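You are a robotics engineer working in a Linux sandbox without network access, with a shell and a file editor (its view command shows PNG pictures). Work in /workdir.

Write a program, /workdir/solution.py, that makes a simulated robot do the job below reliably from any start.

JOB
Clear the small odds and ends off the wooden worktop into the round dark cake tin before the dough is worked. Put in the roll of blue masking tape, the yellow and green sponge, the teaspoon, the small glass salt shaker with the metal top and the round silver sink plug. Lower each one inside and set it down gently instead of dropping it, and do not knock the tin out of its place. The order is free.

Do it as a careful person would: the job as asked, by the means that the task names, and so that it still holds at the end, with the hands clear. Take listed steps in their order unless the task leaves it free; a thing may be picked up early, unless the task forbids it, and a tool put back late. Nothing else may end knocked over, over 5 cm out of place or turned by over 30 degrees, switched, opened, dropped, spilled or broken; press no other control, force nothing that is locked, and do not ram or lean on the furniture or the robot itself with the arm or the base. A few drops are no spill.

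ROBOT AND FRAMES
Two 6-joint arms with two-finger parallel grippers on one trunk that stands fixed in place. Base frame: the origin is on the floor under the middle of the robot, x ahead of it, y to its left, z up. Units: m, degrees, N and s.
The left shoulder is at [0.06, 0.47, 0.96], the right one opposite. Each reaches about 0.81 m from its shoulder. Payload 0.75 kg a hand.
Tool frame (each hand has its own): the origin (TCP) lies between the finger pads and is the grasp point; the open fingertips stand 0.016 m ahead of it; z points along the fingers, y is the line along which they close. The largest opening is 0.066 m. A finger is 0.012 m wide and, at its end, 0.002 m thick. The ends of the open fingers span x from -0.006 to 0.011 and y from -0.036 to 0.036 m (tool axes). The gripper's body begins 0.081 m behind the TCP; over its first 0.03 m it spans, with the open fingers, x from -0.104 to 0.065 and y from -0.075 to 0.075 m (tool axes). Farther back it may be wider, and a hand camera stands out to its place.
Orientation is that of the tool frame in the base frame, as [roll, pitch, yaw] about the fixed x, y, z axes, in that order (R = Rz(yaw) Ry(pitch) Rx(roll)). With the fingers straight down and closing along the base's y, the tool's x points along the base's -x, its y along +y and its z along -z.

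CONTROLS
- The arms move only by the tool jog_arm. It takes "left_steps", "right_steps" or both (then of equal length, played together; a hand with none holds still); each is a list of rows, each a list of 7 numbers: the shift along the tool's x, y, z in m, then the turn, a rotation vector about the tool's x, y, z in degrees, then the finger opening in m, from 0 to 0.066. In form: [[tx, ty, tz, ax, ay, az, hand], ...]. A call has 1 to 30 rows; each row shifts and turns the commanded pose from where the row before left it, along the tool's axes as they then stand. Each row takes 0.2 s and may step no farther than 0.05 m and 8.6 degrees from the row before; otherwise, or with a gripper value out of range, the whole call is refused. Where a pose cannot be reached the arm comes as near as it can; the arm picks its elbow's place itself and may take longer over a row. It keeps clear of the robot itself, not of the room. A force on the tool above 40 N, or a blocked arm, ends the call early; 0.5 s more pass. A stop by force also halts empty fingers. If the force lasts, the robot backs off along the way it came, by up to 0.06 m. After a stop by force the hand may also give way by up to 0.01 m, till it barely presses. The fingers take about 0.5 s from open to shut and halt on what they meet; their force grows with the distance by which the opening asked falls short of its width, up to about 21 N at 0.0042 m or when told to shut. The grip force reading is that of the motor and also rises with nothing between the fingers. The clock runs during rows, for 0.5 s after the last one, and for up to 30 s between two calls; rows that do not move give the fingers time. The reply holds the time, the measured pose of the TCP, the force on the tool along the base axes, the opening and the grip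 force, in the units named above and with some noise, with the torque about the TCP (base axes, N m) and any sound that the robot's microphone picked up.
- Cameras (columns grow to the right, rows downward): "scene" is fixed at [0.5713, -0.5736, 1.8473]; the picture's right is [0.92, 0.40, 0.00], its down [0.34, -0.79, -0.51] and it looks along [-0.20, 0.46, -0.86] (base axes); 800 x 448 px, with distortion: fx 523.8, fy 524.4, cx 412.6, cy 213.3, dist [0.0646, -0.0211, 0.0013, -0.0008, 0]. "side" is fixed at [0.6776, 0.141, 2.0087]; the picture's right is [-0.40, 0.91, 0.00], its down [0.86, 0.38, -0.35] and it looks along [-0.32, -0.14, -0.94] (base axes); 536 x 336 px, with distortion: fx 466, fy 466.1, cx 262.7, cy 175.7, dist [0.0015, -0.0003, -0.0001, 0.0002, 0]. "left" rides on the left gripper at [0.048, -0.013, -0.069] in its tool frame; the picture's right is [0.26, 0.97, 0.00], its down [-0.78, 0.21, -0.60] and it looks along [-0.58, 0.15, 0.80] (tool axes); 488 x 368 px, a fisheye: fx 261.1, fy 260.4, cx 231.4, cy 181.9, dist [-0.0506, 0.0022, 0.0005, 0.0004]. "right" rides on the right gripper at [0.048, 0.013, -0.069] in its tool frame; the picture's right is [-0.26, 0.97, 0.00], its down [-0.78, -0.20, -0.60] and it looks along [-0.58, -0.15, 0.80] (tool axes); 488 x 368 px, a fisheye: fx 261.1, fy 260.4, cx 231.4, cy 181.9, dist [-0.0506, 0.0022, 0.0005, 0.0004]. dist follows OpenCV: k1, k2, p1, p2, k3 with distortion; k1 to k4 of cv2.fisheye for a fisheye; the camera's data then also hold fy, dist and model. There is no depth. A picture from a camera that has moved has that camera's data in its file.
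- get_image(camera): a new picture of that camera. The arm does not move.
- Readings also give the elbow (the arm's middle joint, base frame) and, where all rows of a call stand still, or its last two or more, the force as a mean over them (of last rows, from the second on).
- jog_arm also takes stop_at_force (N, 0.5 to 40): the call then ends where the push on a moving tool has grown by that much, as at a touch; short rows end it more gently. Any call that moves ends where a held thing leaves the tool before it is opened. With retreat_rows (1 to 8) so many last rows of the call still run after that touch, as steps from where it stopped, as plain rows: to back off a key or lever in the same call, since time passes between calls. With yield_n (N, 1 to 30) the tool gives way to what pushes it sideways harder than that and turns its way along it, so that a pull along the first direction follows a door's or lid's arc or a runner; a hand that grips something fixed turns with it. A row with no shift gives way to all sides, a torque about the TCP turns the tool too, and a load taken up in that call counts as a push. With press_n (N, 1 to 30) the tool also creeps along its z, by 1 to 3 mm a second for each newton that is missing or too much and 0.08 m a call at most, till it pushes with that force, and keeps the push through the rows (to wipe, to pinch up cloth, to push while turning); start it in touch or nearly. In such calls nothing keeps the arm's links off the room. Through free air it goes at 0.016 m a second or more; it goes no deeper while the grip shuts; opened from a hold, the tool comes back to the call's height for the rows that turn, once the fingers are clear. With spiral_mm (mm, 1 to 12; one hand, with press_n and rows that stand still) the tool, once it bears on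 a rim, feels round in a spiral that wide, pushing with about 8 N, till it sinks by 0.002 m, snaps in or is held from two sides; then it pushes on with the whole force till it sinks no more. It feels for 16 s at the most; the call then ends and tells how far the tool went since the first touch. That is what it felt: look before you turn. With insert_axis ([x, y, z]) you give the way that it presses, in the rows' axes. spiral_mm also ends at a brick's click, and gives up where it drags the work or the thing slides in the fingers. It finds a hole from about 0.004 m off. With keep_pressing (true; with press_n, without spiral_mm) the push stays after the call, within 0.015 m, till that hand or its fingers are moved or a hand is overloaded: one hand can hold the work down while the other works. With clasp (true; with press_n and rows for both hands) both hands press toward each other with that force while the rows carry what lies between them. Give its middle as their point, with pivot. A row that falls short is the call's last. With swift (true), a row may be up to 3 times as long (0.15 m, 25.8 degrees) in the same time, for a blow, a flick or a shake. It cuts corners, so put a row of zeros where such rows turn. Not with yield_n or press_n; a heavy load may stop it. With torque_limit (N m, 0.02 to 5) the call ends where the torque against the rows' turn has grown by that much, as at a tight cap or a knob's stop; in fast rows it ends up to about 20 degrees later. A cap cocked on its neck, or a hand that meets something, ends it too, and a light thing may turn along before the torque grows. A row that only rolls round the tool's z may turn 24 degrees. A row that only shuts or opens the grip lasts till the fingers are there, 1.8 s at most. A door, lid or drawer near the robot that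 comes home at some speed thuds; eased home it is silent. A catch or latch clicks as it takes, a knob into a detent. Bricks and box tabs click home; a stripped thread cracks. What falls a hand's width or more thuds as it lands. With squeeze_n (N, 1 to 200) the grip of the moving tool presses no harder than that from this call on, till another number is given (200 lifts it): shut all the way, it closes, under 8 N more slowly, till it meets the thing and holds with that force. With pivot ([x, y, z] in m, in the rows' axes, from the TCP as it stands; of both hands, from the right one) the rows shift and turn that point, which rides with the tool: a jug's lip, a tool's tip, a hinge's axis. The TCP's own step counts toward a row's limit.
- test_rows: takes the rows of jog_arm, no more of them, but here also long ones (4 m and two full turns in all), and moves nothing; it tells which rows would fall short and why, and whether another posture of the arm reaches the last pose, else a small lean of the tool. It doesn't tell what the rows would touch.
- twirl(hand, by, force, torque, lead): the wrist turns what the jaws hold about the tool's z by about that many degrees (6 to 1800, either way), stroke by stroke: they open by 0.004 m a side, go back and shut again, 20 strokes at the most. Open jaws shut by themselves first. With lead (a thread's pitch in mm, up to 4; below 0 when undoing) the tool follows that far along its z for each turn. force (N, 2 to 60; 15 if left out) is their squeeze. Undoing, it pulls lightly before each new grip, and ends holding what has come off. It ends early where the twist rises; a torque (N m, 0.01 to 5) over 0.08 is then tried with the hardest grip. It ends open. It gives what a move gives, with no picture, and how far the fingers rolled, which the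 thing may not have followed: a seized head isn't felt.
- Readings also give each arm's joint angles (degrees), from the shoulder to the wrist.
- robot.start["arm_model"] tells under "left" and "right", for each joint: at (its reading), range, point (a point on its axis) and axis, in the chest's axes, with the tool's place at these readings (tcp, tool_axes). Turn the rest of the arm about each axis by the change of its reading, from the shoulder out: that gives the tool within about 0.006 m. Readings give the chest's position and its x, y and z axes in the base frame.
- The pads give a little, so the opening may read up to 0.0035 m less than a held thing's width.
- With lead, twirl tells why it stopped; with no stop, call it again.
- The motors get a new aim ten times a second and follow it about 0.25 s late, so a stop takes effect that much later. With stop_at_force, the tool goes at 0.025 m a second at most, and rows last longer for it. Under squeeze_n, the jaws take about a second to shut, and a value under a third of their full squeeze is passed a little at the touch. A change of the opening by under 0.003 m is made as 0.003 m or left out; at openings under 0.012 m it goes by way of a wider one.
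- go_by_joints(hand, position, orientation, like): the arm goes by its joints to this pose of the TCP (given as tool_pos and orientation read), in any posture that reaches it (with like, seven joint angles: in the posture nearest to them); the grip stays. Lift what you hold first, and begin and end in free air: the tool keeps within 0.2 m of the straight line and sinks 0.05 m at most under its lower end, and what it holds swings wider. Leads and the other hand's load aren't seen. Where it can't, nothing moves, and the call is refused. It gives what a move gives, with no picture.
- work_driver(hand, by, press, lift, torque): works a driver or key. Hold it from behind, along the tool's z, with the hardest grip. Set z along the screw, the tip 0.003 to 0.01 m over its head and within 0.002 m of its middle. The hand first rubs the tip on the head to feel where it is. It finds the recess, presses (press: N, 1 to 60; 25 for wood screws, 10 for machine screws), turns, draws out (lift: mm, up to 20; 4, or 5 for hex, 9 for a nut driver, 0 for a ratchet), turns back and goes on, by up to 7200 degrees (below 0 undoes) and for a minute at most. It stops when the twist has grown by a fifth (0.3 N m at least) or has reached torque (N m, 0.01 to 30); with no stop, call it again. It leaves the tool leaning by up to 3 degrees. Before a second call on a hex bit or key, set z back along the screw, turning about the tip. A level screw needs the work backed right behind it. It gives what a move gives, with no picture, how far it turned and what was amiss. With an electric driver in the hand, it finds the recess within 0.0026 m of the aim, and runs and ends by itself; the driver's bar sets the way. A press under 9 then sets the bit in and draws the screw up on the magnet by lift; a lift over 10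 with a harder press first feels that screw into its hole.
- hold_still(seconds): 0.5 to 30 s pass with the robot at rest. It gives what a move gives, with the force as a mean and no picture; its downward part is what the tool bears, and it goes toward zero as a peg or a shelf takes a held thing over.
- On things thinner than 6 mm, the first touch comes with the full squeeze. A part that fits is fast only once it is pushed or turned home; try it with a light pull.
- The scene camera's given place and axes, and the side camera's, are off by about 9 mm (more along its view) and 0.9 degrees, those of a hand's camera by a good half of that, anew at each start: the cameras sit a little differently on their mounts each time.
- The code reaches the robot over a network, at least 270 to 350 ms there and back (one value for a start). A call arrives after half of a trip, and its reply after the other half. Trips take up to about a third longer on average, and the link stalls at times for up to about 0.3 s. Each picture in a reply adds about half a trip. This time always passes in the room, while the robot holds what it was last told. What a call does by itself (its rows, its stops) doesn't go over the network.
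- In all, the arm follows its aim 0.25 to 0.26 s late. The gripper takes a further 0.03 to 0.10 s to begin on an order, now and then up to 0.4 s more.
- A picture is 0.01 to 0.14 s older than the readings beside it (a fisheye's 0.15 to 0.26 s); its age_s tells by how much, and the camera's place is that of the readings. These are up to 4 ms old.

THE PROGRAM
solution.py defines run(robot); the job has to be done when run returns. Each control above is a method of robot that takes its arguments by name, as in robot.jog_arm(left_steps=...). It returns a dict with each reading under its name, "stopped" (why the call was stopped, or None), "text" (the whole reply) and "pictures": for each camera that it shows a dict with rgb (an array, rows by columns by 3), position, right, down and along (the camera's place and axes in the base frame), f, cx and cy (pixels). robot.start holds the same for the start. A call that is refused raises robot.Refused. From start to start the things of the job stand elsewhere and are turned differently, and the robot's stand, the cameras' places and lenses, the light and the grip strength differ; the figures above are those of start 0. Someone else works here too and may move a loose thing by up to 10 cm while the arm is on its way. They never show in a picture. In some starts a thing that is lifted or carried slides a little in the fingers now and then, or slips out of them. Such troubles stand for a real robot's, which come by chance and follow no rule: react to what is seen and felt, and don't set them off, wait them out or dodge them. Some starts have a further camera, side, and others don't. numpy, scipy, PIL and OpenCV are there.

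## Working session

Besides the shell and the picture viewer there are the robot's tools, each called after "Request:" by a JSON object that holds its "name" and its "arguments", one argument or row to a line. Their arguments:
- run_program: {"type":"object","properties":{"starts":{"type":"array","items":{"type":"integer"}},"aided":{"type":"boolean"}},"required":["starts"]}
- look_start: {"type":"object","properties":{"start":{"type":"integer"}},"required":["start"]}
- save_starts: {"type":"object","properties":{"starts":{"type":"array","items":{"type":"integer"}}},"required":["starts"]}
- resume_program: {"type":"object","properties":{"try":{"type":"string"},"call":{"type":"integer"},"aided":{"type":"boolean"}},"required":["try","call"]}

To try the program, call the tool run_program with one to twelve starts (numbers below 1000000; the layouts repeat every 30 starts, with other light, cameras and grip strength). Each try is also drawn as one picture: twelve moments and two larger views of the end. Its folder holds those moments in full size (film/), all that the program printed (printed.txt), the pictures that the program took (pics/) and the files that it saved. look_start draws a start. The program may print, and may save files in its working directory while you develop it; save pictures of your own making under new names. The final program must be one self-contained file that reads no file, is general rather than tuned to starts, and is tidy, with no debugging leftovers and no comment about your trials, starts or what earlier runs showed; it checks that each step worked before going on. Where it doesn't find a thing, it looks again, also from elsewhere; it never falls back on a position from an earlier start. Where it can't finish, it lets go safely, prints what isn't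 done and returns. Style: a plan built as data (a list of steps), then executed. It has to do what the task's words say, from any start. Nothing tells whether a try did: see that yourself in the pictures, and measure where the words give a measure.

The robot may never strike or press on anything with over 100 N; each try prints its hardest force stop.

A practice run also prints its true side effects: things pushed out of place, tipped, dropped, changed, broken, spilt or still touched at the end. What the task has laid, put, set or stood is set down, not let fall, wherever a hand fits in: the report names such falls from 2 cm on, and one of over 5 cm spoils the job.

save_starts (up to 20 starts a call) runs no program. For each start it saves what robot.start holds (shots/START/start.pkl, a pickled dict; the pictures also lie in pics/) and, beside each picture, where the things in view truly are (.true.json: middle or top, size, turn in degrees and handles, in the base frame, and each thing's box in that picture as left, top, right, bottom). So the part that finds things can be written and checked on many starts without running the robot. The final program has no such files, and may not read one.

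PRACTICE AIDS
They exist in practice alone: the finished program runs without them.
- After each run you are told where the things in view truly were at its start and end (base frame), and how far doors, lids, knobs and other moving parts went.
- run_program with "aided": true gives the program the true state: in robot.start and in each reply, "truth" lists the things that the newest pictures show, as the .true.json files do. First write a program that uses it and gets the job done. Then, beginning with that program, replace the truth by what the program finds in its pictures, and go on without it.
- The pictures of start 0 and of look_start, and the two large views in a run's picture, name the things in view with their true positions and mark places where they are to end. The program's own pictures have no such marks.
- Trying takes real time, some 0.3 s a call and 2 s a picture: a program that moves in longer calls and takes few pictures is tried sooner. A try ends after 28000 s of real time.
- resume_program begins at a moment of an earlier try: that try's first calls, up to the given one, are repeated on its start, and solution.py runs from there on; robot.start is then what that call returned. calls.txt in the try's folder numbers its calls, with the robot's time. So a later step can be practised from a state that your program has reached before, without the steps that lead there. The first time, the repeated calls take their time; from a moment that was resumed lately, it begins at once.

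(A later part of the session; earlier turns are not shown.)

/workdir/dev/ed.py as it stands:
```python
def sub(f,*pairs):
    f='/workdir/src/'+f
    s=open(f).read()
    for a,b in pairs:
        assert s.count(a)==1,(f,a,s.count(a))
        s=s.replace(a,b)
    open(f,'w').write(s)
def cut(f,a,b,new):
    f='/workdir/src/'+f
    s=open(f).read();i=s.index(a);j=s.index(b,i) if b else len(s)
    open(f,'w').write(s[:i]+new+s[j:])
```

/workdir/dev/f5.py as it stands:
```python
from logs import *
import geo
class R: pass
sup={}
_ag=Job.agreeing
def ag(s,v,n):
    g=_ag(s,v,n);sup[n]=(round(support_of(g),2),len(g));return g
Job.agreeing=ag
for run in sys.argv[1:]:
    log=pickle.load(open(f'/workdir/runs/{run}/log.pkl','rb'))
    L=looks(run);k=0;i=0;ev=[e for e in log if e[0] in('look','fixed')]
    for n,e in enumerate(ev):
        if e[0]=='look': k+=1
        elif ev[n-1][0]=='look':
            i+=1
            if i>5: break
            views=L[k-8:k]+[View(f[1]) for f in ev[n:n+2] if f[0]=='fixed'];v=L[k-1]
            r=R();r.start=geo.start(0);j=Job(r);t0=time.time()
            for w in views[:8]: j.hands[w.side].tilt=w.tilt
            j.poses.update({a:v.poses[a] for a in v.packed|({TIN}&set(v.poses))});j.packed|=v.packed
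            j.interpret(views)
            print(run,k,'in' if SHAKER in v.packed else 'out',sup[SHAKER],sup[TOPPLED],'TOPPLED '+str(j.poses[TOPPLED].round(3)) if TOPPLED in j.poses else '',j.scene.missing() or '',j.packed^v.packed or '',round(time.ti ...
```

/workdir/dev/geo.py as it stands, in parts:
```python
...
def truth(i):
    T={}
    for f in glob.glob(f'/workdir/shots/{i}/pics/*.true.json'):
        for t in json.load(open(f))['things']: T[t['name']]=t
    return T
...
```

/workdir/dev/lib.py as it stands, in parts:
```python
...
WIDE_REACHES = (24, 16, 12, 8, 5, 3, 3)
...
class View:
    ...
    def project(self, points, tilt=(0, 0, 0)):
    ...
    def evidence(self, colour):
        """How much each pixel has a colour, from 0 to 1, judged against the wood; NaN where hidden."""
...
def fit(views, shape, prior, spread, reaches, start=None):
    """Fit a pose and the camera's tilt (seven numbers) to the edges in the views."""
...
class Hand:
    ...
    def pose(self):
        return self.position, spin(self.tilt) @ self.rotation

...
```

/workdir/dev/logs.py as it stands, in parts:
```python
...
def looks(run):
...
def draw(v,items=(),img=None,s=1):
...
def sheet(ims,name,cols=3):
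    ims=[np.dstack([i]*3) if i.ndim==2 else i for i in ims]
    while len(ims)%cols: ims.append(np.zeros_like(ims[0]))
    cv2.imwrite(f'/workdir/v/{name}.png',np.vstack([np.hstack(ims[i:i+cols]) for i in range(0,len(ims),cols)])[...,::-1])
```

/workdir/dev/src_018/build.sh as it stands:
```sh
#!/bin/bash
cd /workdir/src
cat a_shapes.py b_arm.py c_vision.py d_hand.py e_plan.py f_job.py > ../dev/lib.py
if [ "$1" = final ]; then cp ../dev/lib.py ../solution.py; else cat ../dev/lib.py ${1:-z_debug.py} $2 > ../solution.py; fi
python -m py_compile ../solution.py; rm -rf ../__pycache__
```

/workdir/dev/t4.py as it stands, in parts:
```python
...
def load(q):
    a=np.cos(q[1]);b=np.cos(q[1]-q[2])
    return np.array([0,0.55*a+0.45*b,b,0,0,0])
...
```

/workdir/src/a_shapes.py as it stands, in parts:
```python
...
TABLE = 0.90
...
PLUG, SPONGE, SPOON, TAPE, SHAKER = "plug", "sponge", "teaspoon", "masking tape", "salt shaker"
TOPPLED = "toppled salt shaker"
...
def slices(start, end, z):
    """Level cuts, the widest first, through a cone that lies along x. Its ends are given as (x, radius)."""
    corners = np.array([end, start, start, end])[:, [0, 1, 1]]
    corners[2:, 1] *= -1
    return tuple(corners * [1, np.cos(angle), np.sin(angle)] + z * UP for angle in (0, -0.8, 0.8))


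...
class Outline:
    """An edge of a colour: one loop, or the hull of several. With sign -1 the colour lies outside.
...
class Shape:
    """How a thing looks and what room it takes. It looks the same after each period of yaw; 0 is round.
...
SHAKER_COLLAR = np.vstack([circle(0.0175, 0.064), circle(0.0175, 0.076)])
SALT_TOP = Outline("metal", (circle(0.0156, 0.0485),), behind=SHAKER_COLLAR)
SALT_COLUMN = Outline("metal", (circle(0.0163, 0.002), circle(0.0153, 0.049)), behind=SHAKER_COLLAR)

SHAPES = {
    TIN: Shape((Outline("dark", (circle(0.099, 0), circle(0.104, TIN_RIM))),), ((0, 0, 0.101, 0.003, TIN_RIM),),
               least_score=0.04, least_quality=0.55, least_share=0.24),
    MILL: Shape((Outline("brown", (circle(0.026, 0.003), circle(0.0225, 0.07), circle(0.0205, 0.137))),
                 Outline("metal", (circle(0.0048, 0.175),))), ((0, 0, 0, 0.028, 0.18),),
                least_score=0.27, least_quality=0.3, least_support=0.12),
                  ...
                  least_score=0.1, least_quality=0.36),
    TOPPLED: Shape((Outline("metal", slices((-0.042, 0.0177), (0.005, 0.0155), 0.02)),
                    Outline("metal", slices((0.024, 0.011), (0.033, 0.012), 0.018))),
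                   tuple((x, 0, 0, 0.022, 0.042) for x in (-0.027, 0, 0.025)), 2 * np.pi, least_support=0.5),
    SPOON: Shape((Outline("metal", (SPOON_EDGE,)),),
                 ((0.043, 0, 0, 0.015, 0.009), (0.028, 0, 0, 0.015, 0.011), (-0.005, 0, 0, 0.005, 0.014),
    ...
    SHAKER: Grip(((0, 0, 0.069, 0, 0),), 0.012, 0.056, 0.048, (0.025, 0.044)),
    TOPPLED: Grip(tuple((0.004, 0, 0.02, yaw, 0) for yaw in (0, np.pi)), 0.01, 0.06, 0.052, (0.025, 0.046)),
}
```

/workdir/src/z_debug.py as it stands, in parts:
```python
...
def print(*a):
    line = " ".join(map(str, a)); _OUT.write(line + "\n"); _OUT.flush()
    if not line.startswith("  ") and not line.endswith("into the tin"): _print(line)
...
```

```bash
cd /workdir; for r in 1 13 22; do echo "== $r"; grep -v '^      \[' runs/019_start$r/full.txt | grep -v '^   nb' | cut -c1-170 | head -70; done
```

```text
== 1
   survey ke tin [-6  4] z0.0 | t mill [-2  4] z0.0 | g tape [  1 -16] z0.0 | sponge [0 6] z0.0 | plug [-3  4] z0.0 | shaker [ -4 -15] z0.0 | - | aspoon [ -4 -20] z0.0 
   sight True shaker [-3 -6] z-1.5 [ 0.1 -0.4 -0. ] q0.51
   refine True shaker [-1 -3] z-1.8 [ 2.7 -1.  -0. ] q0.56
   sight True plug [-3  3] z-0.7 [0.  0.1 0. ] q1.00
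   refine True plug [-4  0] z-1.3 [-1.1  0.7 -0. ] q1.00
   survey ke tin [-8  1] z0.0 | t mill [-4  3] z0.0 | g tape [10 -4] z0.0 | sponge [-3  1] z0.0 | plug [-6 -1] z0.0 | shaker [-1 -3] z0.0 | - | aspoon [ 4 -7] z0.0 
HARNESS lay down right 55 [ 0.428 -0.235  0.9    5.76 ]
   sight True shaker [-5 -7] z-0.3 [-1.1  0.6 -0. ] q0.58
   refine True shaker [-4 -6] z2.9 [-0.4  0.2 -0.2] q0.53
  lowered +3.7 True xy [1. 1.]
HARNESS put toppled salt shaker at [ 0.428 -0.235  0.9    5.76 ] [0.427, -0.234, 0.919] tilt 93
   survey ke tin [-6  0] z0.0 | t mill [-3  0] z0.0 | g tape [ 9 -2] z0.0 | sponge [1 1] z0.0 | plug [-3  0] z0.0 | - | shaker [1 1] z0.0 | aspoon [ 5 -3] z0.0 
   step lean -40 hold [0.004, 0.0, 0.02, 0.0, 0.0] room 27/-1000 from [0.428, -0.233, 0.9, 5.804] to [0.428, -0.235, 0.9, 0.0]
toppled salt shaker: right hand, to a handier place
   sight True shaker [3 1] z3.1 [-0.6 -0.  -0.2] q0.76
   refine True shaker [ 5 -1] z4.7 [-1.5 -0.7 -0.2] q0.67
  lowered +5.0 True xy [1. 1.]
HARNESS put salt shaker at [ 0.428 -0.235  0.9    0.   ] [0.436, -0.231, 0.944] tilt 0
HARNESS lay down right 55 [ 0.463 -0.195  0.9    4.189]
   sight True shaker [ 7 -5] z1.8 [-2.1  0.1 -0. ] q0.59
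   refine True shaker [ 7 -7] z4.2 [-1.9  0.7 -0.1] q0.37
  lowered +5.9 True xy [1. 1.]
HARNESS put toppled salt shaker at [ 0.463 -0.195  0.9    4.189] [0.461, -0.189, 0.918] tilt 93
HARNESS turn away
   step lean -5 hold [0.004, 0.0, 0.02, 3.142, 0.0] room 21/18 from [0.463, -0.195, 0.9, 4.189] to [0.428, -0.195, 0.9, 2.618]
toppled salt shaker: right hand, to a handier place
   sight True shaker [-2 -3] z1.8 [-1.9  0.6 -0.1] q0.66
   refine True shaker [0 2] z3.0 [ 0.4 -0.2 -0.1] q0.55
   refine False shaker [0 2] z3.0 [ 0.4 -0.2 -0.1] q0.40
   survey ke tin [-5  3] z0.0 | t mill [1 5] z0.0 | g tape [10 -6] z0.0 | sponge [2 7] z0.0 | plug [-3  7] z0.0 | - | shaker [-2  9] z0.0 | aspoon [ 4 -9] z0.0 
   step lean 45 hold [0.004, 0.0, 0.02, 3.142, 0.0] room 33/-3 from [0.459, -0.18, 0.9, 4.258] to [0.463, -0.195, 0.9, 2.094]
toppled salt shaker: right hand, to a handier place
   sight False shaker [-2  9] z0.0 [ 0.4 -0.2 -0.1] q0.00
Setback: the toppled salt shaker is not where it was
   survey ke tin [-6  4] z0.0 | t mill [-1  4] z0.0 | g tape [11 -4] z0.0 | sponge [1 6] z0.0 | plug [-2  5] z0.0 | - | shaker [-2  7] z0.0 | aspoon [ 4 -7] z0.0 
   step lean -30 hold [0.004, 0.0, 0.02, 0.0, 0.0] room 30/2 from [0.459, -0.182, 0.9, 4.267] to [0.463, -0.195, 0.9, 2.094]
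toppled salt shaker: right hand, to a handier place
   sight True shaker [0 0] z5.6 [ 0.4 -0.2 -0.2] q0.87
   refine True shaker [-1 -4] z6.0 [-1.3 -0.  -0.2] q0.80
  lowered +7.2 True xy [1. 0.]
HARNESS put salt shaker at [ 0.463 -0.195  0.9    2.094] [0.459, -0.189, 0.944] tilt 0
   step lean -5 hold [0.0, 0.0, 0.069, 0.0, 0.0] room 42/17 from [0.463, -0.195, 0.9, 4.189] to [0.38, -0.085, 0.902, 4.451]
salt shaker: right hand, into the tin
   sight True shaker [-2  0] z-1.4 [-1.3  0.1 -0.2] q0.80
   refine True shaker [-2 -1] z0.1 [-1.8  0.2 -0.2] q0.59
   held off [2. 1. 5.] tilt 1 w 35.5
   sight True ke tin [-4 -1] z-1.5 [-1.9  0.1 -0.2] q0.35
   held off [2. 1. 5.] tilt 1 w 35.5
   sight True ke tin [-4  0] z-1.4 [-1.7  0.  -0.2] q0.33
  lowered -3.8 True xy [1. 0.]
   placed ke tin [-4  0] z-1.4 t0 | shaker [-3 -1] z2.6 t0
== 13
   survey ke tin [-1  5] z0.0 | t mill [6 3] z0.0 | g tape [9 6] z0.0 | sponge [-1  7] z0.0 | plug [ 4 10] z0.0 | shaker [11  2] z0.0 | - | aspoon [13  0] z0.0 
   sight True shaker [ 5 -1] z-2.8 [ 0.1 -0.1  0. ] q0.62
   refine True shaker [ 4 -2] z-3.1 [-0.8  1.   0. ] q0.58
   sight True plug [-2  8] z-1.7 [-0.1 -0.2  0. ] q0.83
   refine True plug [-13   7] z-3.3 [-0.4  4.6  0.7] q0.66
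   survey ke tin [-8  1] z0.0 | t mill [-20   5] z0.0 | g tape [3 3] z0.0 | sponge [-17   0] z0.0 | plug [-14   6] z0.0 | shaker [ 7 -1] z0.0 | - | aspoon [ 8 -4] z0.0 
HARNESS lay down left -50 [0.342 0.177 0.9   3.142]
   sight True shaker [  1 -13] z-1.5 [-0.9  1.   0. ] q0.90
   refine True shaker [ -1 -12] z0.3 [-0.2  2.3  0. ] q0.85
  lowered -2.2 True xy [ 1. -1.]
HARNESS put toppled salt shaker at [0.342 0.177 0.9   3.142] [0.34, 0.187, 0.919] tilt 93
   survey ke tin [-5 -1] z0.0 | t mill [-9  5] z0.0 | g tape [-3  4] z0.0 | sponge [-13   5] z0.0 | plug [-17  10] z0.0 | - | shaker [0 2] z0.0 | aspoon [5 1] z0.0 
   step lean 45 hold [0.004, 0.0, 0.02, 3.142, 0.0] room 27/33 from [0.34, 0.189, 0.9, 3.232] to [0.377, 0.217, 0.9, 3.665]
toppled salt shaker: left hand, to a handier place
   sight True shaker [  2 -12] z2.9 [0.2 2.9 0.1] q0.55
   refine False shaker [  2 -12] z2.9 [0.2 2.9 0.1] q0.44
   step lean -45 hold [0.004, 0.0, 0.02, 0.0, 0.0] room 15/14 from [0.342, 0.175, 0.903, 3.137] to [0.307, 0.177, 0.9, 3.665]
toppled salt shaker: left hand, to a handier place
   sight True shaker [ -7 -12] z4.5 [0.2 3.  0.1] q0.68
   refine True shaker [ -8 -12] z5.5 [-0.1  3.4  0.1] q0.53
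  lowered +2.9 True xy [0. 0.]
HARNESS put salt shaker at [0.307 0.177 0.9   3.665] [0.305, 0.173, 0.944] tilt 0
HARNESS lay down right 65 [ 0.412 -0.343  0.9    3.142]
   sight True shaker [-6  9] z-0.5 [-0.5  3.9  0.6] q0.36
   refine False shaker [-6  9] z-0.5 [-0.5  3.9  0.6] q0.22
Setback: harness
   survey ke tin [-6  0] z0.0 | t mill [-18   7] z0.0 | g tape [-6  5] z0.0 | sponge [-16   1] z0.0 | plug [-18   2] z0.0 | shaker [-9  5] z0.0 | - | aspoon [-17  -1] z0.
HARNESS not toppled True
   step lean 50 hold [0.0, 0.0, 0.069, 0.0, 0.0] room 27/17 from [0.296, 0.178, 0.9, 1.047] to [0.438, -0.033, 0.904, 0.262]
salt shaker: right hand, into the tin
   sight False shaker [-9  5] z0.0 [-0.5  3.9  0.6] q0.00
Traceback (most recent call last):
  File "solution.py", line 1457, in run
    job.execute([s for s in make_plan(job.scene) if s.name == SHAKER][0])
    ~~~~~~~~~~~^^^^^^^^^^^^^^^^^^^^^^^^^^^^^^^^^^^^^^^^^^^^^^^^^^^^^^^^^^
  File "solution.py", line 1388, in _execute
    print(f"   step lean {np.degrees(s.lean):.0f} hold {np.round(s.hold, 3).tolist()} room {j.room_to_pick(s) * 1e3:.0f}/{grasp_room(s.side, s.name, s.goal[None], s.hold,
                                                                                                                                                                          
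  File "solution.py", line 1304, in execute
    if self.close_in(step):
       ~~~~~~~~~~~~~^^^^^^
  File "solution.py", line 1144, in close_in
    raise Setback(f"the {name} is not where it was")
<run_path>.Setback: the salt shaker is not where it was

== 22
   survey ke tin [2 8] z0.0 | t mill [7 1] z0.0 | g tape [  7 -12] z0.0 | sponge [9 5] z0.0 | plug [6 5] z0.0 | shaker [0 4] z0.0 | - | aspoon [  2 -18] z0.0 
   sight True g tape [ 2 -3] z-1.5 [0.1 0.5 0. ] q1.00
   refine True g tape [1 4] z-0.6 [3.4 0.8 0.4] q0.83
   sight True plug [3 3] z0.2 [0.1 0.  0. ] q0.96
   refine True plug [ 0 -4] z-0.6 [-2.8  1.3 -0.2] q0.96
   survey ke tin [-1  0] z0.0 | t mill [ 8 -4] z0.0 | g tape [4 2] z0.0 | sponge [ 5 -6] z0.0 | plug [ 1 -7] z0.0 | shaker [-6  0] z0.0 | - | aspoon [-5 -2] z0.0 
HARNESS lay down left 50 [0.488 0.028 0.9   1.571]
   sight True shaker [ 0 17] z0.2 [3.3 1.2 0.4] q0.57
   refine True shaker [ 0 11] z1.6 [1.9 1.1 0.3] q0.43
  lowered +5.1 True xy [ 1. -1.]
HARNESS put toppled salt shaker at [0.488 0.028 0.9   1.571] [0.494, 0.027, 0.918] tilt 93
   survey ke tin [ 1 -1] z0.0 | t mill [12 -4] z0.0 | g tape [1 0] z0.0 | sponge [ 4 -7] z0.0 | plug [ 3 -8] z0.0 | - | shaker [-6  1] z0.0 | aspoon [-6 -3] z0.0 
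   survey ke tin [-1  0] z0.0 | t mill [ 9 -4] z0.0 | g tape [ 2 -1] z0.0 | sponge [ 5 -6] z0.0 | plug [ 2 -7] z0.0 | - | shaker [-1 -8] z0.0 | aspoon [-6 -4] z0.0 
   step lean 45 hold [0.004, 0.0, 0.02, 3.142, 0.0] room 32/-1000 from [0.493, 0.019, 0.9, 1.567] to [0.488, 0.028, 0.9, 5.76]
toppled salt shaker: left hand, to a handier place
   sight True shaker [ 1 -9] z-2.5 [0.9 1.1 0.3] q0.46
   refine False shaker [ 1 -9] z-2.5 [0.9 1.1 0.3] q0.32
   step lean -40 hold [0.004, 0.0, 0.02, 0.0, 0.0] room 24/-1000 from [0.495, 0.018, 0.898, 1.603] to [0.488, 0.108, 0.9, 0.524]
toppled salt shaker: left hand, to a handier place
   sight True shaker [3 1] z3.1 [1.  1.1 0.2] q0.80
   refine True shaker [1 1] z3.4 [1.2 2.5 0.3] q0.64
   refine True shaker [1 2] z3.8 [1.3 2.5 0.3] q0.63
  lowered +5.9 True xy [1. 1.]
HARNESS put salt shaker at [0.488 0.108 0.9   0.524] [0.495, 0.112, 0.944] tilt 0
HARNESS lay down left -50 [0.488 0.068 0.9   1.571]
   sight True shaker [-3  2] z-3.6 [1.4 2.4 0.3] q0.76
   refine True shaker [ 0 -5] z-1.2 [-2.3  0.8  0.2] q0.75
   refine True shaker [-1 -5] z-0.5 [-2.3  0.8  0.3] q0.71
  lowered +1.0 True xy [1. 0.]
HARNESS put toppled salt shaker at [0.488 0.068 0.9   1.571] [0.488, 0.071, 0.918] tilt 93
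   survey ke tin [-2  0] z0.0 | t mill [ 8 -4] z0.0 | g tape [  4 -19] z0.0 | sponge [ 5 -6] z0.0 | plug [ 1 -7] z0.0 | - | shaker [  4 -22] z0.0 | aspoon [ -1 -28] z0.0 
   step lean 45 hold [0.004, 0.0, 0.02, 3.142, 0.0] room 26/-1000 from [0.492, 0.049, 0.9, 1.551] to [0.488, 0.068, 0.9, 0.0]
toppled salt shaker: left hand, to a handier place
   sight True shaker [  1 -11] z2.9 [-1.9  0.8  0.3] q0.55
   refine False shaker [  1 -11] z2.9 [-1.9  0.8  0.3] q0.36
   step lean -40 hold [0.004, 0.0, 0.02, 0.0, 0.0] room 25/-1000 from [0.489, 0.06, 0.903, 1.567] to [0.488, 0.068, 0.9, 0.0]
toppled salt shaker: left hand, to a handier place
   sight True shaker [ 4 -3] z3.9 [-1.8  0.9  0.3] q0.82
   refine True shaker [0 3] z4.3 [1.5 2.6 0.3] q0.75
   refine True shaker [0 4] z3.9 [1.8 2.6 0.3] q0.53
  lowered +2.3 True xy [ 0. -0.]
HARNESS put salt shaker at [0.488 0.068 0.9   0.   ] [0.501, 0.07, 0.944] tilt 0
   step lean 45 hold [0.0, 0.0, 0.069, 0.0, 0.0] room 19/21 from [0.488, 0.068, 0.9, 0.785] to [0.444, -0.134, 0.904, 0.0]
salt shaker: right hand, into the tin
   sight True shaker [2 6] z0.0 [-2.6  1.3 -0.2] q0.57
```

```bash
cd /workdir/dev; cat > f6.py <<'E'
from logs import *
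V=[]
for r in (1,7,13,22):
    L=looks(f'019_start{r}')
    V+=[v for v in L if v.truth.get(SHAKER,{}).get('tilt',0)>80 and v.load is None and np.linalg.norm(v.origin-v.truth[SHAKER]['centre'])<.26 and TOPPLED in v.poses]
    if r==13: last=L[-1]
for v in V: v.maps={}
pickle.dump(V,open('fallen2.pkl','wb'));print(len(V))
ims=[]
for v in V:
    if v.rot[2,0]>-.3: continue
    c=np.array(v.truth[SHAKER]['centre'])
    s=fit([v],SHAPES[TOPPLED],np.r_[v.poses[TOPPLED],v.tilt],np.array([0.01,0.01,0.004,0.15,0.02,0.02,0.01]),WIDE_REACHES)
    px=v.project(c[None],v.tilt)[0];x,y=np.clip(px,[90,90],[488-90,368-90]).astype(int)
    ev=np.dstack([np.nan_to_num(v.evidence('metal'))*255]*3).astype(np.uint8)
    for im in (draw(v,[],None,2),draw(v,[(SHAPES[TOPPLED].outlines,np.r_[s.pose,s.tilt],(255,0,0))],ev,2)):
        ims.append(im[2*(y-90):2*(y+90),2*(x-90):2*(x+90)])
ims=ims[:14]+[cv2.resize(last.picture['rgb'],(360,360))]
sheet(ims,'f6',4)
E
python f6.py
```

```text
38
```

View /workdir/v/f6.png

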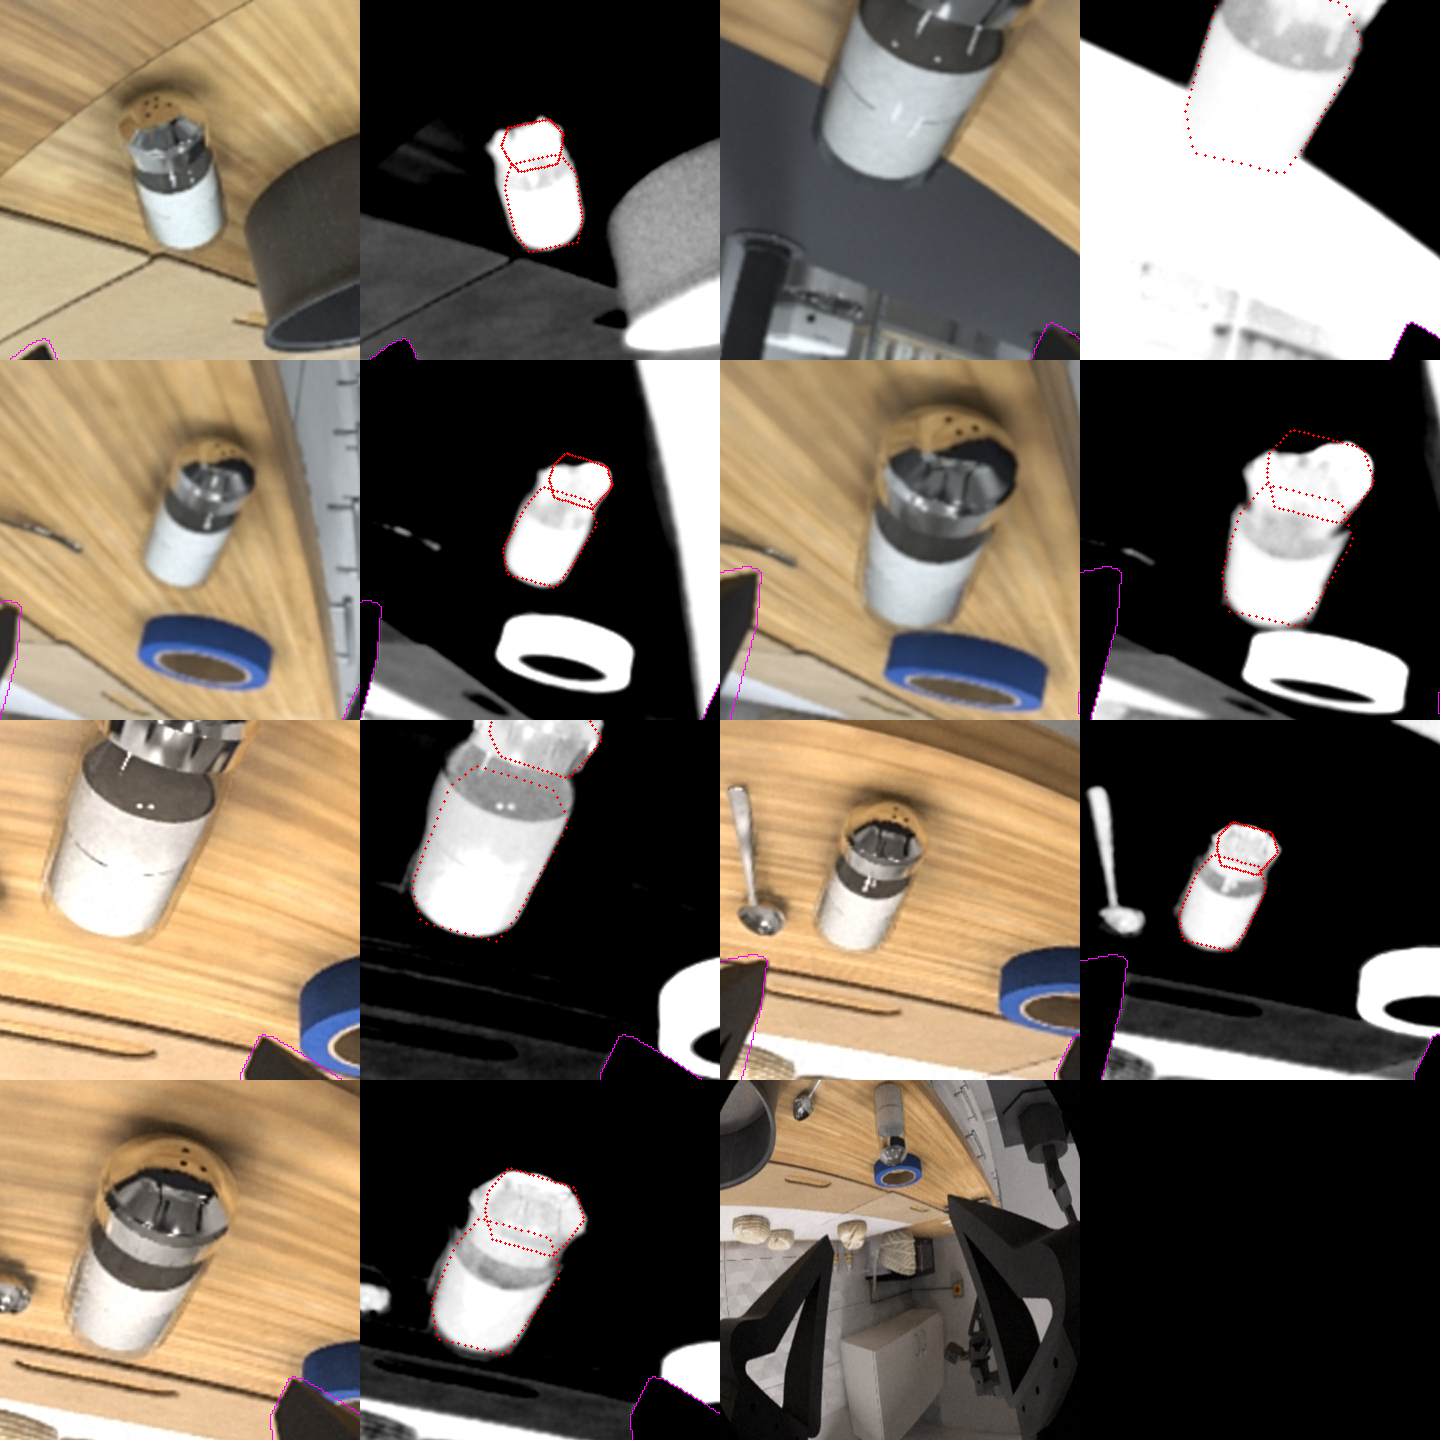

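```bash
cd /workdir/dev; cat > f7.py <<'E'
from logs import *
V=pickle.load(open('fallen2.pkl','rb'))
def shape(p):
    a,b=slices((p[0],p[1]),(p[2],p[3]),p[8]),slices((p[4],p[5]),(p[6],p[7]),p[9])
    return Shape((Outline('metal',a,behind=np.vstack(b)),Outline('metal',b,behind=np.vstack(a))),SHAPES[TOPPLED].solids,2*np.pi)
sp=np.array([0.01,0.01,0.004,0.15,0.02,0.02,0.01])
S=[(v,fit([v],SHAPES[TOPPLED],np.r_[v.poses[TOPPLED],v.tilt],sp,WIDE_REACHES)) for v in V]
S=[(v,s) for v,s in S if s.quality>.3]
def ev(p):
    sh=shape(p);return [fit([v],sh,np.r_[s.pose[:2],TABLE,s.pose[3],v.tilt],sp,(6,4,3,3),np.r_[s.pose,s.tilt]) for v,s in S]
p=np.array([-0.042,0.0177,0.005,0.0155,0.024,0.011,0.033,0.012,0.02,0.021]);best=np.mean([s.quality for s in ev(p)]);print(best,np.mean([s.quality for v,s in S]))
for it in range(4):
  for i in (1,2,3,4,5,6,7,9):
    for d in (-1,1):
        q=p.copy();q[i]+=d*(0.001 if it<3 else 0.0005);b=np.mean([s.quality for s in ev(q)])
        if b>best+0.002: p,best=q,b
  print(p,best,flush=True)
R=ev(p)
print('z old',np.mean([s.pose[2]-TABLE for v,s in S]),'new',np.mean([s.pose[2]-TABLE for s in R]))
print(' '.join(f'{v.rot[2,0]:.1f}:{o.quality:.2f}>{s.quality:.2f}/{(s.pose[2]-TABLE)*1e3:.0f}' for (v,o),s in zip(S,R)))
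E
python f7.py
```

```text
0.6618221411549139 0.6151818091079928
[-0.042   0.0177  0.006   0.0155  0.023   0.012   0.034   0.012   0.02
  0.021 ] 0.7151872287347594
[-0.042   0.0177  0.006   0.0155  0.023   0.012   0.034   0.012   0.02
  0.021 ] 0.7151872287347594
[-0.042   0.0177  0.006   0.0155  0.023   0.012   0.034   0.012   0.02
  0.021 ] 0.7151872287347594
[-0.042   0.0177  0.006   0.016   0.023   0.012   0.034   0.012   0.02
  0.021 ] 0.7217799718156893
z old 0.0033233131202100733 new 0.001986159624371025
0.6:0.82>0.77/3 0.6:0.76>0.85/2 0.6:0.65>0.86/3 0.6:0.86>0.80/3 0.0:0.66>0.83/0 0.0:0.56>0.75/1 0.1:0.60>0.78/2 -0.7:0.44>0.70/4 0.5:0.87>0.72/2 0.5:0.81>0.67/3 -0.8:0.30>0.41/5 0.2:0.81>0.74/2 0.2:0.61>0.63/2 0.1:0.72>0.68/-1 0.0:0.75>0.73/-1 0.0:0.69>0.67/-0 0.0:0.69>0.66/1 -0.7:0.48>0.71/-0 -0.7:0.34>0.45/-1 0.6:0.62>0.76/-1 0.6:0.51>0.75/-2 -0.7:0.39>0.49/5 -0.7:0.54>0.81/2 -0.7:0.46>0.67/3 0.7:0.68>0.84/3 0.7:0.54>0.66/3 0.7:0.70>0.88/3 -0.7:0.46>0.66/-3 -0.7:0.33>0.62/3 0.7:0.80>0.87/3 0.7:0.67>0.76/3 0.7:0.62>0.81/4 -0.6:0.55>0.52/3 -0.7:0.53>0.74/2 -0.7:0.42>0.65/5 0.6:0.82>0.88/3 0.6:0.74>0.84/4 0.7:0.58>0.80/3
```

```bash
cd /workdir/src; PYTHONPATH=../dev python - <<'E'
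from ed import *
cut('a_shapes.py','    TOPPLED: Shape(','    SPOON: Shape(','''    TOPPLED: Shape((Outline("metal", LYING_SALT, behind=np.vstack(LYING_CAP)),
                    Outline("metal", LYING_CAP, behind=np.vstack(LYING_SALT))),
                   tuple((x, 0, 0, 0.022, 0.042) for x in (-0.027, 0, 0.025)), 2 * np.pi,
                   least_quality=0.42, least_support=0.5),
''')
sub('a_shapes.py',('''behind=SHAKER_COLLAR)

SHAPES''','''behind=SHAKER_COLLAR)
LYING_SALT = slices((-0.042, 0.0177), (0.006, 0.016), 0.02)
LYING_CAP = slices((0.023, 0.012), (0.034, 0.012), 0.021)

SHAPES'''),
('(0.004, 0, 0.02, yaw, 0)','(0.004, 0, 0.017, yaw, 0)'))
E
./build.sh z_debug.py x2.py; cd ../dev; python f5.py 018_start64 018_start72 018_start89 018_start86 016_start16 018_start101
```

```text
018_start64 8 out (0.87, 4) (0.37, 3)  {'salt mill'}  32
018_start64 16 out (1.5, 4) (0.06, 1)    31
018_start64 57 in (0, 0) (0, 0)    33
018_start72 8 out (1.77, 5) (0.33, 2)    33
018_start72 39 out (1.91, 5) (0.29, 2)    33
018_start72 61 in (0, 0) (0, 0)    34
018_start89 8 out (1.12, 4) (0.2, 1)    34
018_start89 49 in (0.06, 1) (0.05, 1)    34
018_start86 8 out (0.44, 2) (0.13, 2)    35
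018_start86 31 out (0.91, 4) (0.07, 1)    36
018_start86 41 out (0.78, 3) (0.07, 1)    35
018_start86 86 in (0.05, 1) (0.05, 1)    33
016_start16 8 out (1.11, 3) (0.07, 1)    34
016_start16 49 in (0.06, 1) (0.07, 1)    34
018_start101 8 out (1.3, 5) (0.25, 3)    34
018_start101 36 out (0.25, 2) (1.08, 4) TOPPLED [0.449 0.126 0.9   0.552]   33
018_start101 44 out (0.12, 1) (1.49, 4) TOPPLED [0.452 0.134 0.9   0.521]   32
Still running in the background as job /tmp/bash_jobs.1000/b273f00c0c07 (pid 8203).
```

Request:
{"name": "run_program", "arguments": {
  "starts": [3,10,17,25],
  "aided": true
}}

```text
start 3: the program ran to its end; ended at 629 s after 234 calls; force stops 0; side effects: none; picture: runs/020_start3/film.png
truly, at the start (base frame, m): masking tape middle [0.445, 0.349, 0.912], turned -164.0 degrees; cake tin middle [0.413, -0.088, 0.937], turned -93.0 degrees; sponge middle [0.427, -0.355, 0.916]; teaspoon middle [0.447, 0.149, 0.907], turned -122.0 degrees; salt shaker middle [0.302, 0.212, 0.944], turned -122.0 degrees; plug middle [0.322, -0.355, 0.913], turned 146.0 degrees
truly, at the end (base frame, m): masking tape middle [0.445, 0.349, 0.912], turned -164.0 degrees; cake tin middle [0.413, -0.088, 0.937], turned -93.0 degrees; sponge middle [0.427, -0.355, 0.916]; teaspoon middle [0.447, 0.149, 0.907], turned -122.0 degrees; salt shaker middle [0.433, -0.026, 0.948], turned -117.0 degrees; plug middle [0.322, -0.355, 0.913], turned 146.0 degrees; kitchen scale middle [0.395, 0.81, 0.909], turned -90.0 degrees
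truly, parts that move: kitchen scale tare button slides from 0 (shut) to 2 (open) mm: -0 at the start, -0 to -0 on the way, -0 at the end; left pantry cupboard door turns from 0 (shut) to 108 (open) degrees: 0 at the start, 0 to 0 on the way, 0 at the end
HARNESS lay down left 55 [0.347 0.167 0.9   4.189]
HARNESS put toppled salt shaker at [0.347 0.167 0.9   4.189] [0.346, 0.168, 0.919] tilt 93
toppled salt shaker: left hand, to a handier place
HARNESS put salt shaker at [0.347 0.167 0.9   3.665] [0.351, 0.167, 0.944] tilt 0
HARNESS lay down left 55 [0.347 0.167 0.9   3.142]
HARNESS put toppled salt shaker at [0.347 0.167 0.9   3.142] [0.343, 0.17, 0.919] tilt 93
HARNESS turn away
toppled salt shaker: left hand, to a handier place
HARNESS put toppled salt shaker at [0.347 0.087 0.9   5.76 ] [0.344, 0.086, 0.919] tilt 93
toppled salt shaker: left hand, to a handier place
HARNESS put toppled salt shaker at [0.312 0.167 0.9   1.047] [0.304, 0.169, 0.918] tilt 93
toppled salt shaker: left hand, to a handier place
toppled salt shaker: left hand, to a handier place
HARNESS put salt shaker at [0.312 0.167 0.9   0.524] [0.304, 0.167, 0.944] tilt 0

start 10: the program ran to its end; ended at 752 s after 274 calls; force stops 0; side effects: none; picture: runs/020_start10/film.png
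truly, at the start (base frame, m): masking tape middle [0.377, 0.376, 0.912], turned -140.0 degrees; cake tin middle [0.433, -0.09, 0.937], turned -90.0 degrees; sponge middle [0.43, -0.284, 0.916]; teaspoon middle [0.407, 0.043, 0.907], turned 179.0 degrees; salt shaker middle [0.311, 0.238, 0.944], turned -21.0 degrees; plug middle [0.305, -0.402, 0.913], turned 68.0 degrees
truly, at the end (base frame, m): masking tape middle [0.377, 0.376, 0.912], turned -140.0 degrees; cake tin middle [0.433, -0.09, 0.937], turned -90.0 degrees; sponge middle [0.43, -0.284, 0.916]; teaspoon middle [0.407, 0.043, 0.907], turned 179.0 degrees; salt shaker middle [0.491, -0.067, 0.948], turned -32.0 degrees; plug middle [0.305, -0.402, 0.913], turned 68.0 degrees; kitchen scale tare button middle [0.309, 0.705, 0.919], slid to -0.0 (shut 0.0, open 0.002); kitchen scale middle [0.395, 0.76, 0.909], turned -90.0 degrees
truly, parts that move: kitchen scale tare button slides from 0 (shut) to 2 (open) mm: -0 at the start, -0 to -0 on the way, -0 at the end; top tool unit drawer slides from 0 (shut) to 475 (open) mm: 0 at the start, 0 to 0 on the way, 0 at the end; left pantry cupboard door turns from 0 (shut) to 108 (open) degrees: 0 at the start, 0 to 0 on the way, 0 at the end
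HARNESS lay down left -45 [0.306 0.116 0.9   1.047]
HARNESS put toppled salt shaker at [0.306 0.116 0.9   1.047] [0.31, 0.122, 0.919] tilt 93
toppled salt shaker: left hand, to a handier place
Setback: the salt shaker did not come to rest on the worktop
HARNESS put toppled salt shaker at [0.307 0.126 0.904 1.064] [0.309, 0.121, 0.918] tilt 93
toppled salt shaker: left hand, to a handier place
Setback: the salt shaker did not come to rest on the worktop
HARNESS put toppled salt shaker at [0.307 0.125 0.9   1.088] [0.307, 0.115, 0.918] tilt 93
toppled salt shaker: left hand, to a handier place
toppled salt shaker: left hand, to a handier place
HARNESS put salt shaker at [0.306 0.116 0.9   0.524] [0.298, 0.117, 0.944] tilt 0
HARNESS lay down left 55 [0.376 0.156 0.9   2.094]
Setback: harness
HARNESS not toppled True

start 17: the program ran to its end; ended at 519 s after 191 calls; force stops 0; side effects: none; picture: runs/020_start17/film.png
truly, at the start (base frame, m): masking tape middle [0.296, 0.401, 0.912], turned -114.0 degrees; cake tin middle [0.335, -0.051, 0.937], turned 33.0 degrees; sponge middle [0.376, -0.383, 0.916]; teaspoon middle [0.338, 0.268, 0.907], turned 175.0 degrees; salt shaker middle [0.402, 0.164, 0.944], turned 78.0 degrees; plug middle [0.281, -0.259, 0.913], turned 135.0 degrees
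truly, at the end (base frame, m): masking tape middle [0.296, 0.401, 0.912], turned -114.0 degrees; cake tin middle [0.334, -0.053, 0.937], turned 33.0 degrees; sponge middle [0.376, -0.383, 0.916]; teaspoon middle [0.338, 0.268, 0.907], turned 175.0 degrees; salt shaker middle [0.355, 0.008, 0.948], turned -96.0 degrees; plug middle [0.281, -0.259, 0.913], turned 135.0 degrees; kitchen scale middle [0.345, 0.81, 0.909], turned -90.0 degrees
truly, parts that move: kitchen scale tare button slides from 0 (shut) to 2 (open) mm: -0 at the start, -0 to -0 on the way, -0 at the end; top tool unit drawer slides from 0 (shut) to 475 (open) mm: 0 at the start, 0 to 0 on the way, 0 at the end; left pantry cupboard door turns from 0 (shut) to 108 (open) degrees: 0 at the start, 0 to 0 on the way, 0 at the end
HARNESS lay down left 55 [0.379 0.192 0.9   0.524]
HARNESS put toppled salt shaker at [0.379 0.192 0.9   0.524] [0.373, 0.198, 0.919] tilt 93
toppled salt shaker: left hand, to a handier place
HARNESS put salt shaker at [0.379 0.192 0.9   0.524] [0.383, 0.187, 0.944] tilt 0
HARNESS lay down left 55 [0.379 0.112 0.9   2.618]
HARNESS put toppled salt shaker at [0.379 0.112 0.9   2.618] [0.376, 0.109, 0.918] tilt 93
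HARNESS turn away
toppled salt shaker: left hand, to a handier place
Setback: the left hand ended 16 mm short (held up)
toppled salt shaker: left hand, to a handier place
HARNESS put salt shaker at [0.344 0.112 0.9   3.665] [0.338, 0.113, 0.944] tilt 0

start 25: the program ran to its end; ended at 255 s after 76 calls; force stops 0; side effects: none; picture: runs/020_start25/film.png
truly, at the start (base frame, m): masking tape middle [0.429, 0.454, 0.912], turned 98.0 degrees; cake tin middle [0.402, -0.012, 0.937], turned 11.0 degrees; sponge middle [0.469, -0.259, 0.916]; teaspoon middle [0.447, 0.219, 0.907], turned 2.0 degrees; salt shaker middle [0.335, 0.205, 0.944], turned -158.0 degrees; plug middle [0.356, -0.391, 0.913], turned -50.0 degrees
truly, at the end (base frame, m): masking tape middle [0.429, 0.454, 0.912], turned 98.0 degrees; cake tin middle [0.402, -0.012, 0.937], turned 11.0 degrees; sponge middle [0.469, -0.259, 0.916]; teaspoon middle [0.447, 0.219, 0.907], turned 2.0 degrees; salt shaker middle [0.335, 0.205, 0.944], turned -158.0 degrees; plug middle [0.356, -0.391, 0.913], turned -50.0 degrees; salt mill middle [0.45, -0.53, 0.99], turned -90.0 degrees
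truly, parts that move: kitchen scale tare button slides from 0 (shut) to 2 (open) mm: -0 at the start, -0 to -0 on the way, -0 at the end
HARNESS lay down left 50 [0.327 0.234 0.9   1.571]
Setback: harness
HARNESS not toppled True
HARNESS lay down left 60 [0.327 0.234 0.9   1.047]
Setback: harness
HARNESS not toppled True
```

```bash
cd /workdir; grep -v '^   nb' runs/020_start10/full.txt | cut -c1-150 | awk '/step lean/{c++} c==1' | head -48; echo ======; grep -v '^      \[' runs/020_start25/full.txt | grep -v '^   nb' | cut -c1-150 | tail -22; echo =====;  grep -v '^   nb' runs/020_start17/full.txt | cut -c1-170 | grep -B14 'held up'
```

```text
   step lean 40 hold [0.004, 0.0, 0.017, 3.142, 0.0] room 39/39 from [0.307, 0.12, 0.9, 1.15] to [0.306, 0.116, 0.9, 1.047]
toppled salt shaker: left hand, to a handier place
      [218s r 7r  [0.2891, -0.5, 1.1591] w65.9 g0.1 F[11.4, -3.0, 9.8]  ]
      [224s l 25r  [0.3437, 0.2082, 1.0273] w65.9 g0.0 F[1.6, 1.7, 6.2]  ]
   sight True shaker [-10   1] z4.8 [-5.   1.3  0.2] q0.67
      [228s l 8r  [0.3219, 0.1633, 0.9762] w65.9 g0.0 F[1.2, 0.2, 5.1]  ]
   refine True shaker [-3  3] z3.9 [-4.8 -2.   0.4] q0.45
      [230s l 2r  [0.3294, 0.1645, 0.9745] w65.9 g0.1 F[-11.6, 5.8, -3.0]  ]
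   refine True shaker [-3  4] z3.8 [-4.5 -2.2  0.5] q0.42
      [232s l 2r  [0.3302, 0.1641, 0.9749] w60.1 g0.0 F[-10.1, 7.6, -3.2]  ]
      [235s l 15r  [0.3085, 0.1308, 0.9262] w60.1 g0.1 F[1.2, 1.4, 5.3]  ]
      [237s l 4r  [0.3078, 0.1305, 0.9242] w46.0 g0.2 F[1.0, 0.6, 3.1]  ]
      [239s l 2r {'squeeze_n': 200} [0.3078, 0.1305, 0.924] w36.5 g26.9 F[-5.3, 4.3, 1.0]  ]
      [241s l 5r  [0.3097, 0.1291, 0.9536] w36.5 g27.3 F[0.7, -1.4, -9.7]  ]
      [248s l 30r  [0.3, 0.1109, 1.0225] w36.3 g26.1 F[1.0, -2.8, 4.7]  ]
      [250s l 8r  [0.3056, 0.1124, 0.9926] w36.3 g26.3 F[-0.3, -3.5, 3.2]  ]
      [253s l 8r  [0.3029, 0.111, 0.9644] w36.3 g26.2 F[1.5, -6.8, 8.7]  ]
      [254s l 3r  [0.3026, 0.1115, 0.9641] w36.3 g26.3 F[-0.1, -17.2, 21.1]  ]
      [256s l 3r  [0.3036, 0.1104, 0.9639] w36.3 g26.5 F[-10.0, 15.3, 16.9]  ]
  lowered +15.6 True xy [ 0. -1.]
      [260s l 14r  [0.302, 0.111, 1.0072] w36.3 g26.2 F[0.8, 0.0, -9.5]  ]
Setback: the salt shaker did not come to rest on the worktop
      [265s l 23r  [0.3127, 0.1331, 0.9861] w36.3 g26.5 F[0.8, -1.1, 5.4]  ]
      [267s l 8r  [0.3075, 0.1295, 0.9549] w36.3 g26.7 F[2.5, 0.3, 5.4]  ]
      [270s l 6r  [0.3116, 0.1303, 0.9356] w36.3 g26.2 F[0.5, -0.1, 4.2]  ]
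      [271s l 2r  [0.3091, 0.1303, 0.9311] w36.3 g26.4 F[1.3, -0.1, 4.0]  ]
      [272s l 2r  [0.3107, 0.1308, 0.9266] w36.3 g26.7 F[1.5, 0.2, 4.8]  ]
      [273s l 2r  [0.3102, 0.1297, 0.9234] w36.3 g26.5 F[9.9, -3.0, 9.9]  ]
      [274s l 2r  [0.3101, 0.1295, 0.9234] w36.3 g26.8 F[1.8, 0.6, 9.8]  ]
  lowered -3.9 True xy [ 0. -1.]
      [276s l 5r  [0.3094, 0.1313, 0.9187] w52.3 g0.1 F[0.7, 0.7, 3.9]  ]
      [280s l 12r  [0.3099, 0.1331, 0.9957] w52.3 g0.2 F[1.0, -1.5, -8.6]  ]
      [281s l 2r  [0.3101, 0.1332, 0.9963] w0.0 g18.6 F[2.9, -0.9, -6.6]  ]
      [283s l 3r  [0.31, 0.1327, 0.9975] w65.9 g0.0 F[5.8, -4.2, -3.6]  ]
HARNESS put toppled salt shaker at [0.307 0.126 0.904 1.064] [0.309, 0.121, 0.918] tilt 93
      [285s l 2r  [0.3101, 0.1326, 0.9979] w65.9 g0.1 F[6.2, -5.6, -2.8]  ]
      [287s l 8r  [0.3106, 0.1328, 1.0772] w65.9 g0.1 F[1.6, -0.6, -7.5]  ]
      [288s l 2r  [0.3104, 0.133, 1.0782] w65.9 g0.1 F[1.7, -1.2, -7.6]  ]
      [295s l 30r  [0.2246, 0.0862, 1.1519] w65.9 g0.0 F[-4.8, 11.6, -8.9]  ]
      [298s l 9r  [0.2299, 0.2226, 1.161] w65.9 g0.1 F[6.6, -12.0, 11.3]  ]
      [302s l 9r  [0.2292, 0.3689, 1.1611] w65.9 g0.0 F[6.9, -5.7, 6.3]  ]
      [305s l 12r  [0.2316, 0.5293, 1.16] w65.9 g0.2 F[7.9, 0.1, 8.5]  ]
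      [311s r 21r  [0.2312, -0.0804, 1.159] w65.9 g0.0 F[2.4, 2.9, 6.2]  ]
      [314s r 10r  [0.2307, -0.2194, 1.159] w65.9 g0.0 F[7.2, 12.6, 10.0]  ]
      [317s r 9r  [0.2308, -0.3704, 1.1604] w65.9 g0.0 F[7.7, 6.7, 7.9]  ]
      [321s r 12r  [0.2292, -0.5291, 1.1584] w65.9 g0.1 F[10.2, -2.1, 7.9]  ]
   survey ke tin [-4  7] z0.0 | t mill [0 3] z0.0 | g tape [10 -1] z0.0 | sponge [0 6] z0.0 | plug [-2  3] z0.0 | - | shaker [9 0] z0.0 | aspoon [25 -
======
   sight True shaker [ 7 -6] z-3.9 [-0. -0.  0.] q0.61
   refine True shaker [ 5 -9] z-4.5 [-2.5  1.6 -0.3] q0.60
   sight True plug [ 6 -3] z1.6 [ 0.   0.3 -0. ] q0.95
   refine True plug [ -1 -11] z0.0 [-3.3  3.4 -0.4] q0.95
   survey ke tin [-6 -2] z0.0 | t mill [10 -8] z0.0 | g tape [ 8 -2] z0.0 | sponge [-2 -7] z0.0 | plug [ -3 -14] z0.0 | shaker [ 6 -9] z0.0 | - | aspo
HARNESS lay down left 50 [0.327 0.234 0.9   1.571]
   sight True shaker [ 21 -41] z2.3 [-2.7  2.  -0.3] q0.45
   refine False shaker [ 21 -41] z2.3 [-2.7  2.  -0.3] q0.04
Setback: harness
   survey ke tin [-8  2] z0.0 | t mill [10 -8] z0.0 | g tape [ 4 -1] z0.0 | sponge [ -3 -12] z0.0 | plug [ -3 -16] z0.0 | shaker [ 2 -5] z0.0 | - | as
HARNESS not toppled True
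HARNESS lay down left 60 [0.327 0.234 0.9   1.047]
   sight True shaker [-20 -46] z4.7 [-1.6  3.5 -0.3] q0.72
   refine False shaker [-20 -46] z4.7 [-1.6  3.5 -0.3] q0.14
Setback: harness
   survey ke tin [-8 -2] z0.0 | t mill [10 -8] z0.0 | g tape [ 5 -7] z0.0 | sponge [-2 -5] z0.0 | plug [ -5 -14] z0.0 | shaker [  3 -19] z0.0 | - | as
HARNESS not toppled True
   step lean 45 hold [0.0, 0.0, 0.069, 0.0, 0.0] room 32/17 from [0.338, 0.186, 0.9, 5.236] to [0.384, -0.074, 0.904, 4.712]
salt shaker: left hand, into the tin
   sight True shaker [-3 -3] z-0.1 [-2.1  4.6 -0.3] q0.69
   refine True shaker [-9  1] z4.7 [-3.3  5.9 -0.2] q0.55
   refine False shaker [-9  1] z4.7 [-3.3  5.9 -0.2] q0.28
=====
      [318s l 11r  [0.3702, 0.1184, 0.9866] w51.7 g0.0 F[-0.4, -2.3, -8.3]  ]
      [320s l 2r  [0.37, 0.1179, 0.9876] w0.0 g25.8 F[0.0, -2.2, -8.0]  ]
      [322s l 3r  [0.3705, 0.118, 0.9885] w66.0 g0.0 F[1.0, -2.6, -7.6]  ]
HARNESS put toppled salt shaker at [0.379 0.112 0.9   2.618] [0.376, 0.109, 0.918] tilt 93
HARNESS turn away
   step lean -5 hold [0.004, 0.0, 0.017, 3.142, 0.0] room 32/44 from [0.379, 0.112, 0.9, 2.618] to [0.379, 0.112, 0.9, 4.712]
toppled salt shaker: left hand, to a handier place
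      [330s l 30r  [0.3834, 0.1091, 1.0201] w66.0 g0.0 F[-15.3, 14.1, -6.7]  ]
      [333s l 10r  [0.3783, 0.1114, 1.031] w66.0 g0.0 F[-14.0, 12.1, -7.4]  ]
   sight True shaker [-2 -2] z3.5 [ 0.5 -2.6  0.1] q0.73
      [336s l 7r  [0.3737, 0.1077, 0.9707] w66.0 g0.0 F[2.4, -3.2, 5.5]  ]
   refine True shaker [-4  0] z3.7 [ 1.7 -1.4  0.1] q0.66
      [338s l 2r  [0.3726, 0.107, 0.9697] w60.1 g0.0 F[-7.7, 10.0, -1.9]  ]
      [341s l 11r  [0.3719, 0.1061, 0.9419] w59.6 g0.1 F[11.2, -10.8, 9.9]  ]
Setback: the left hand ended 16 mm short (held up)
```

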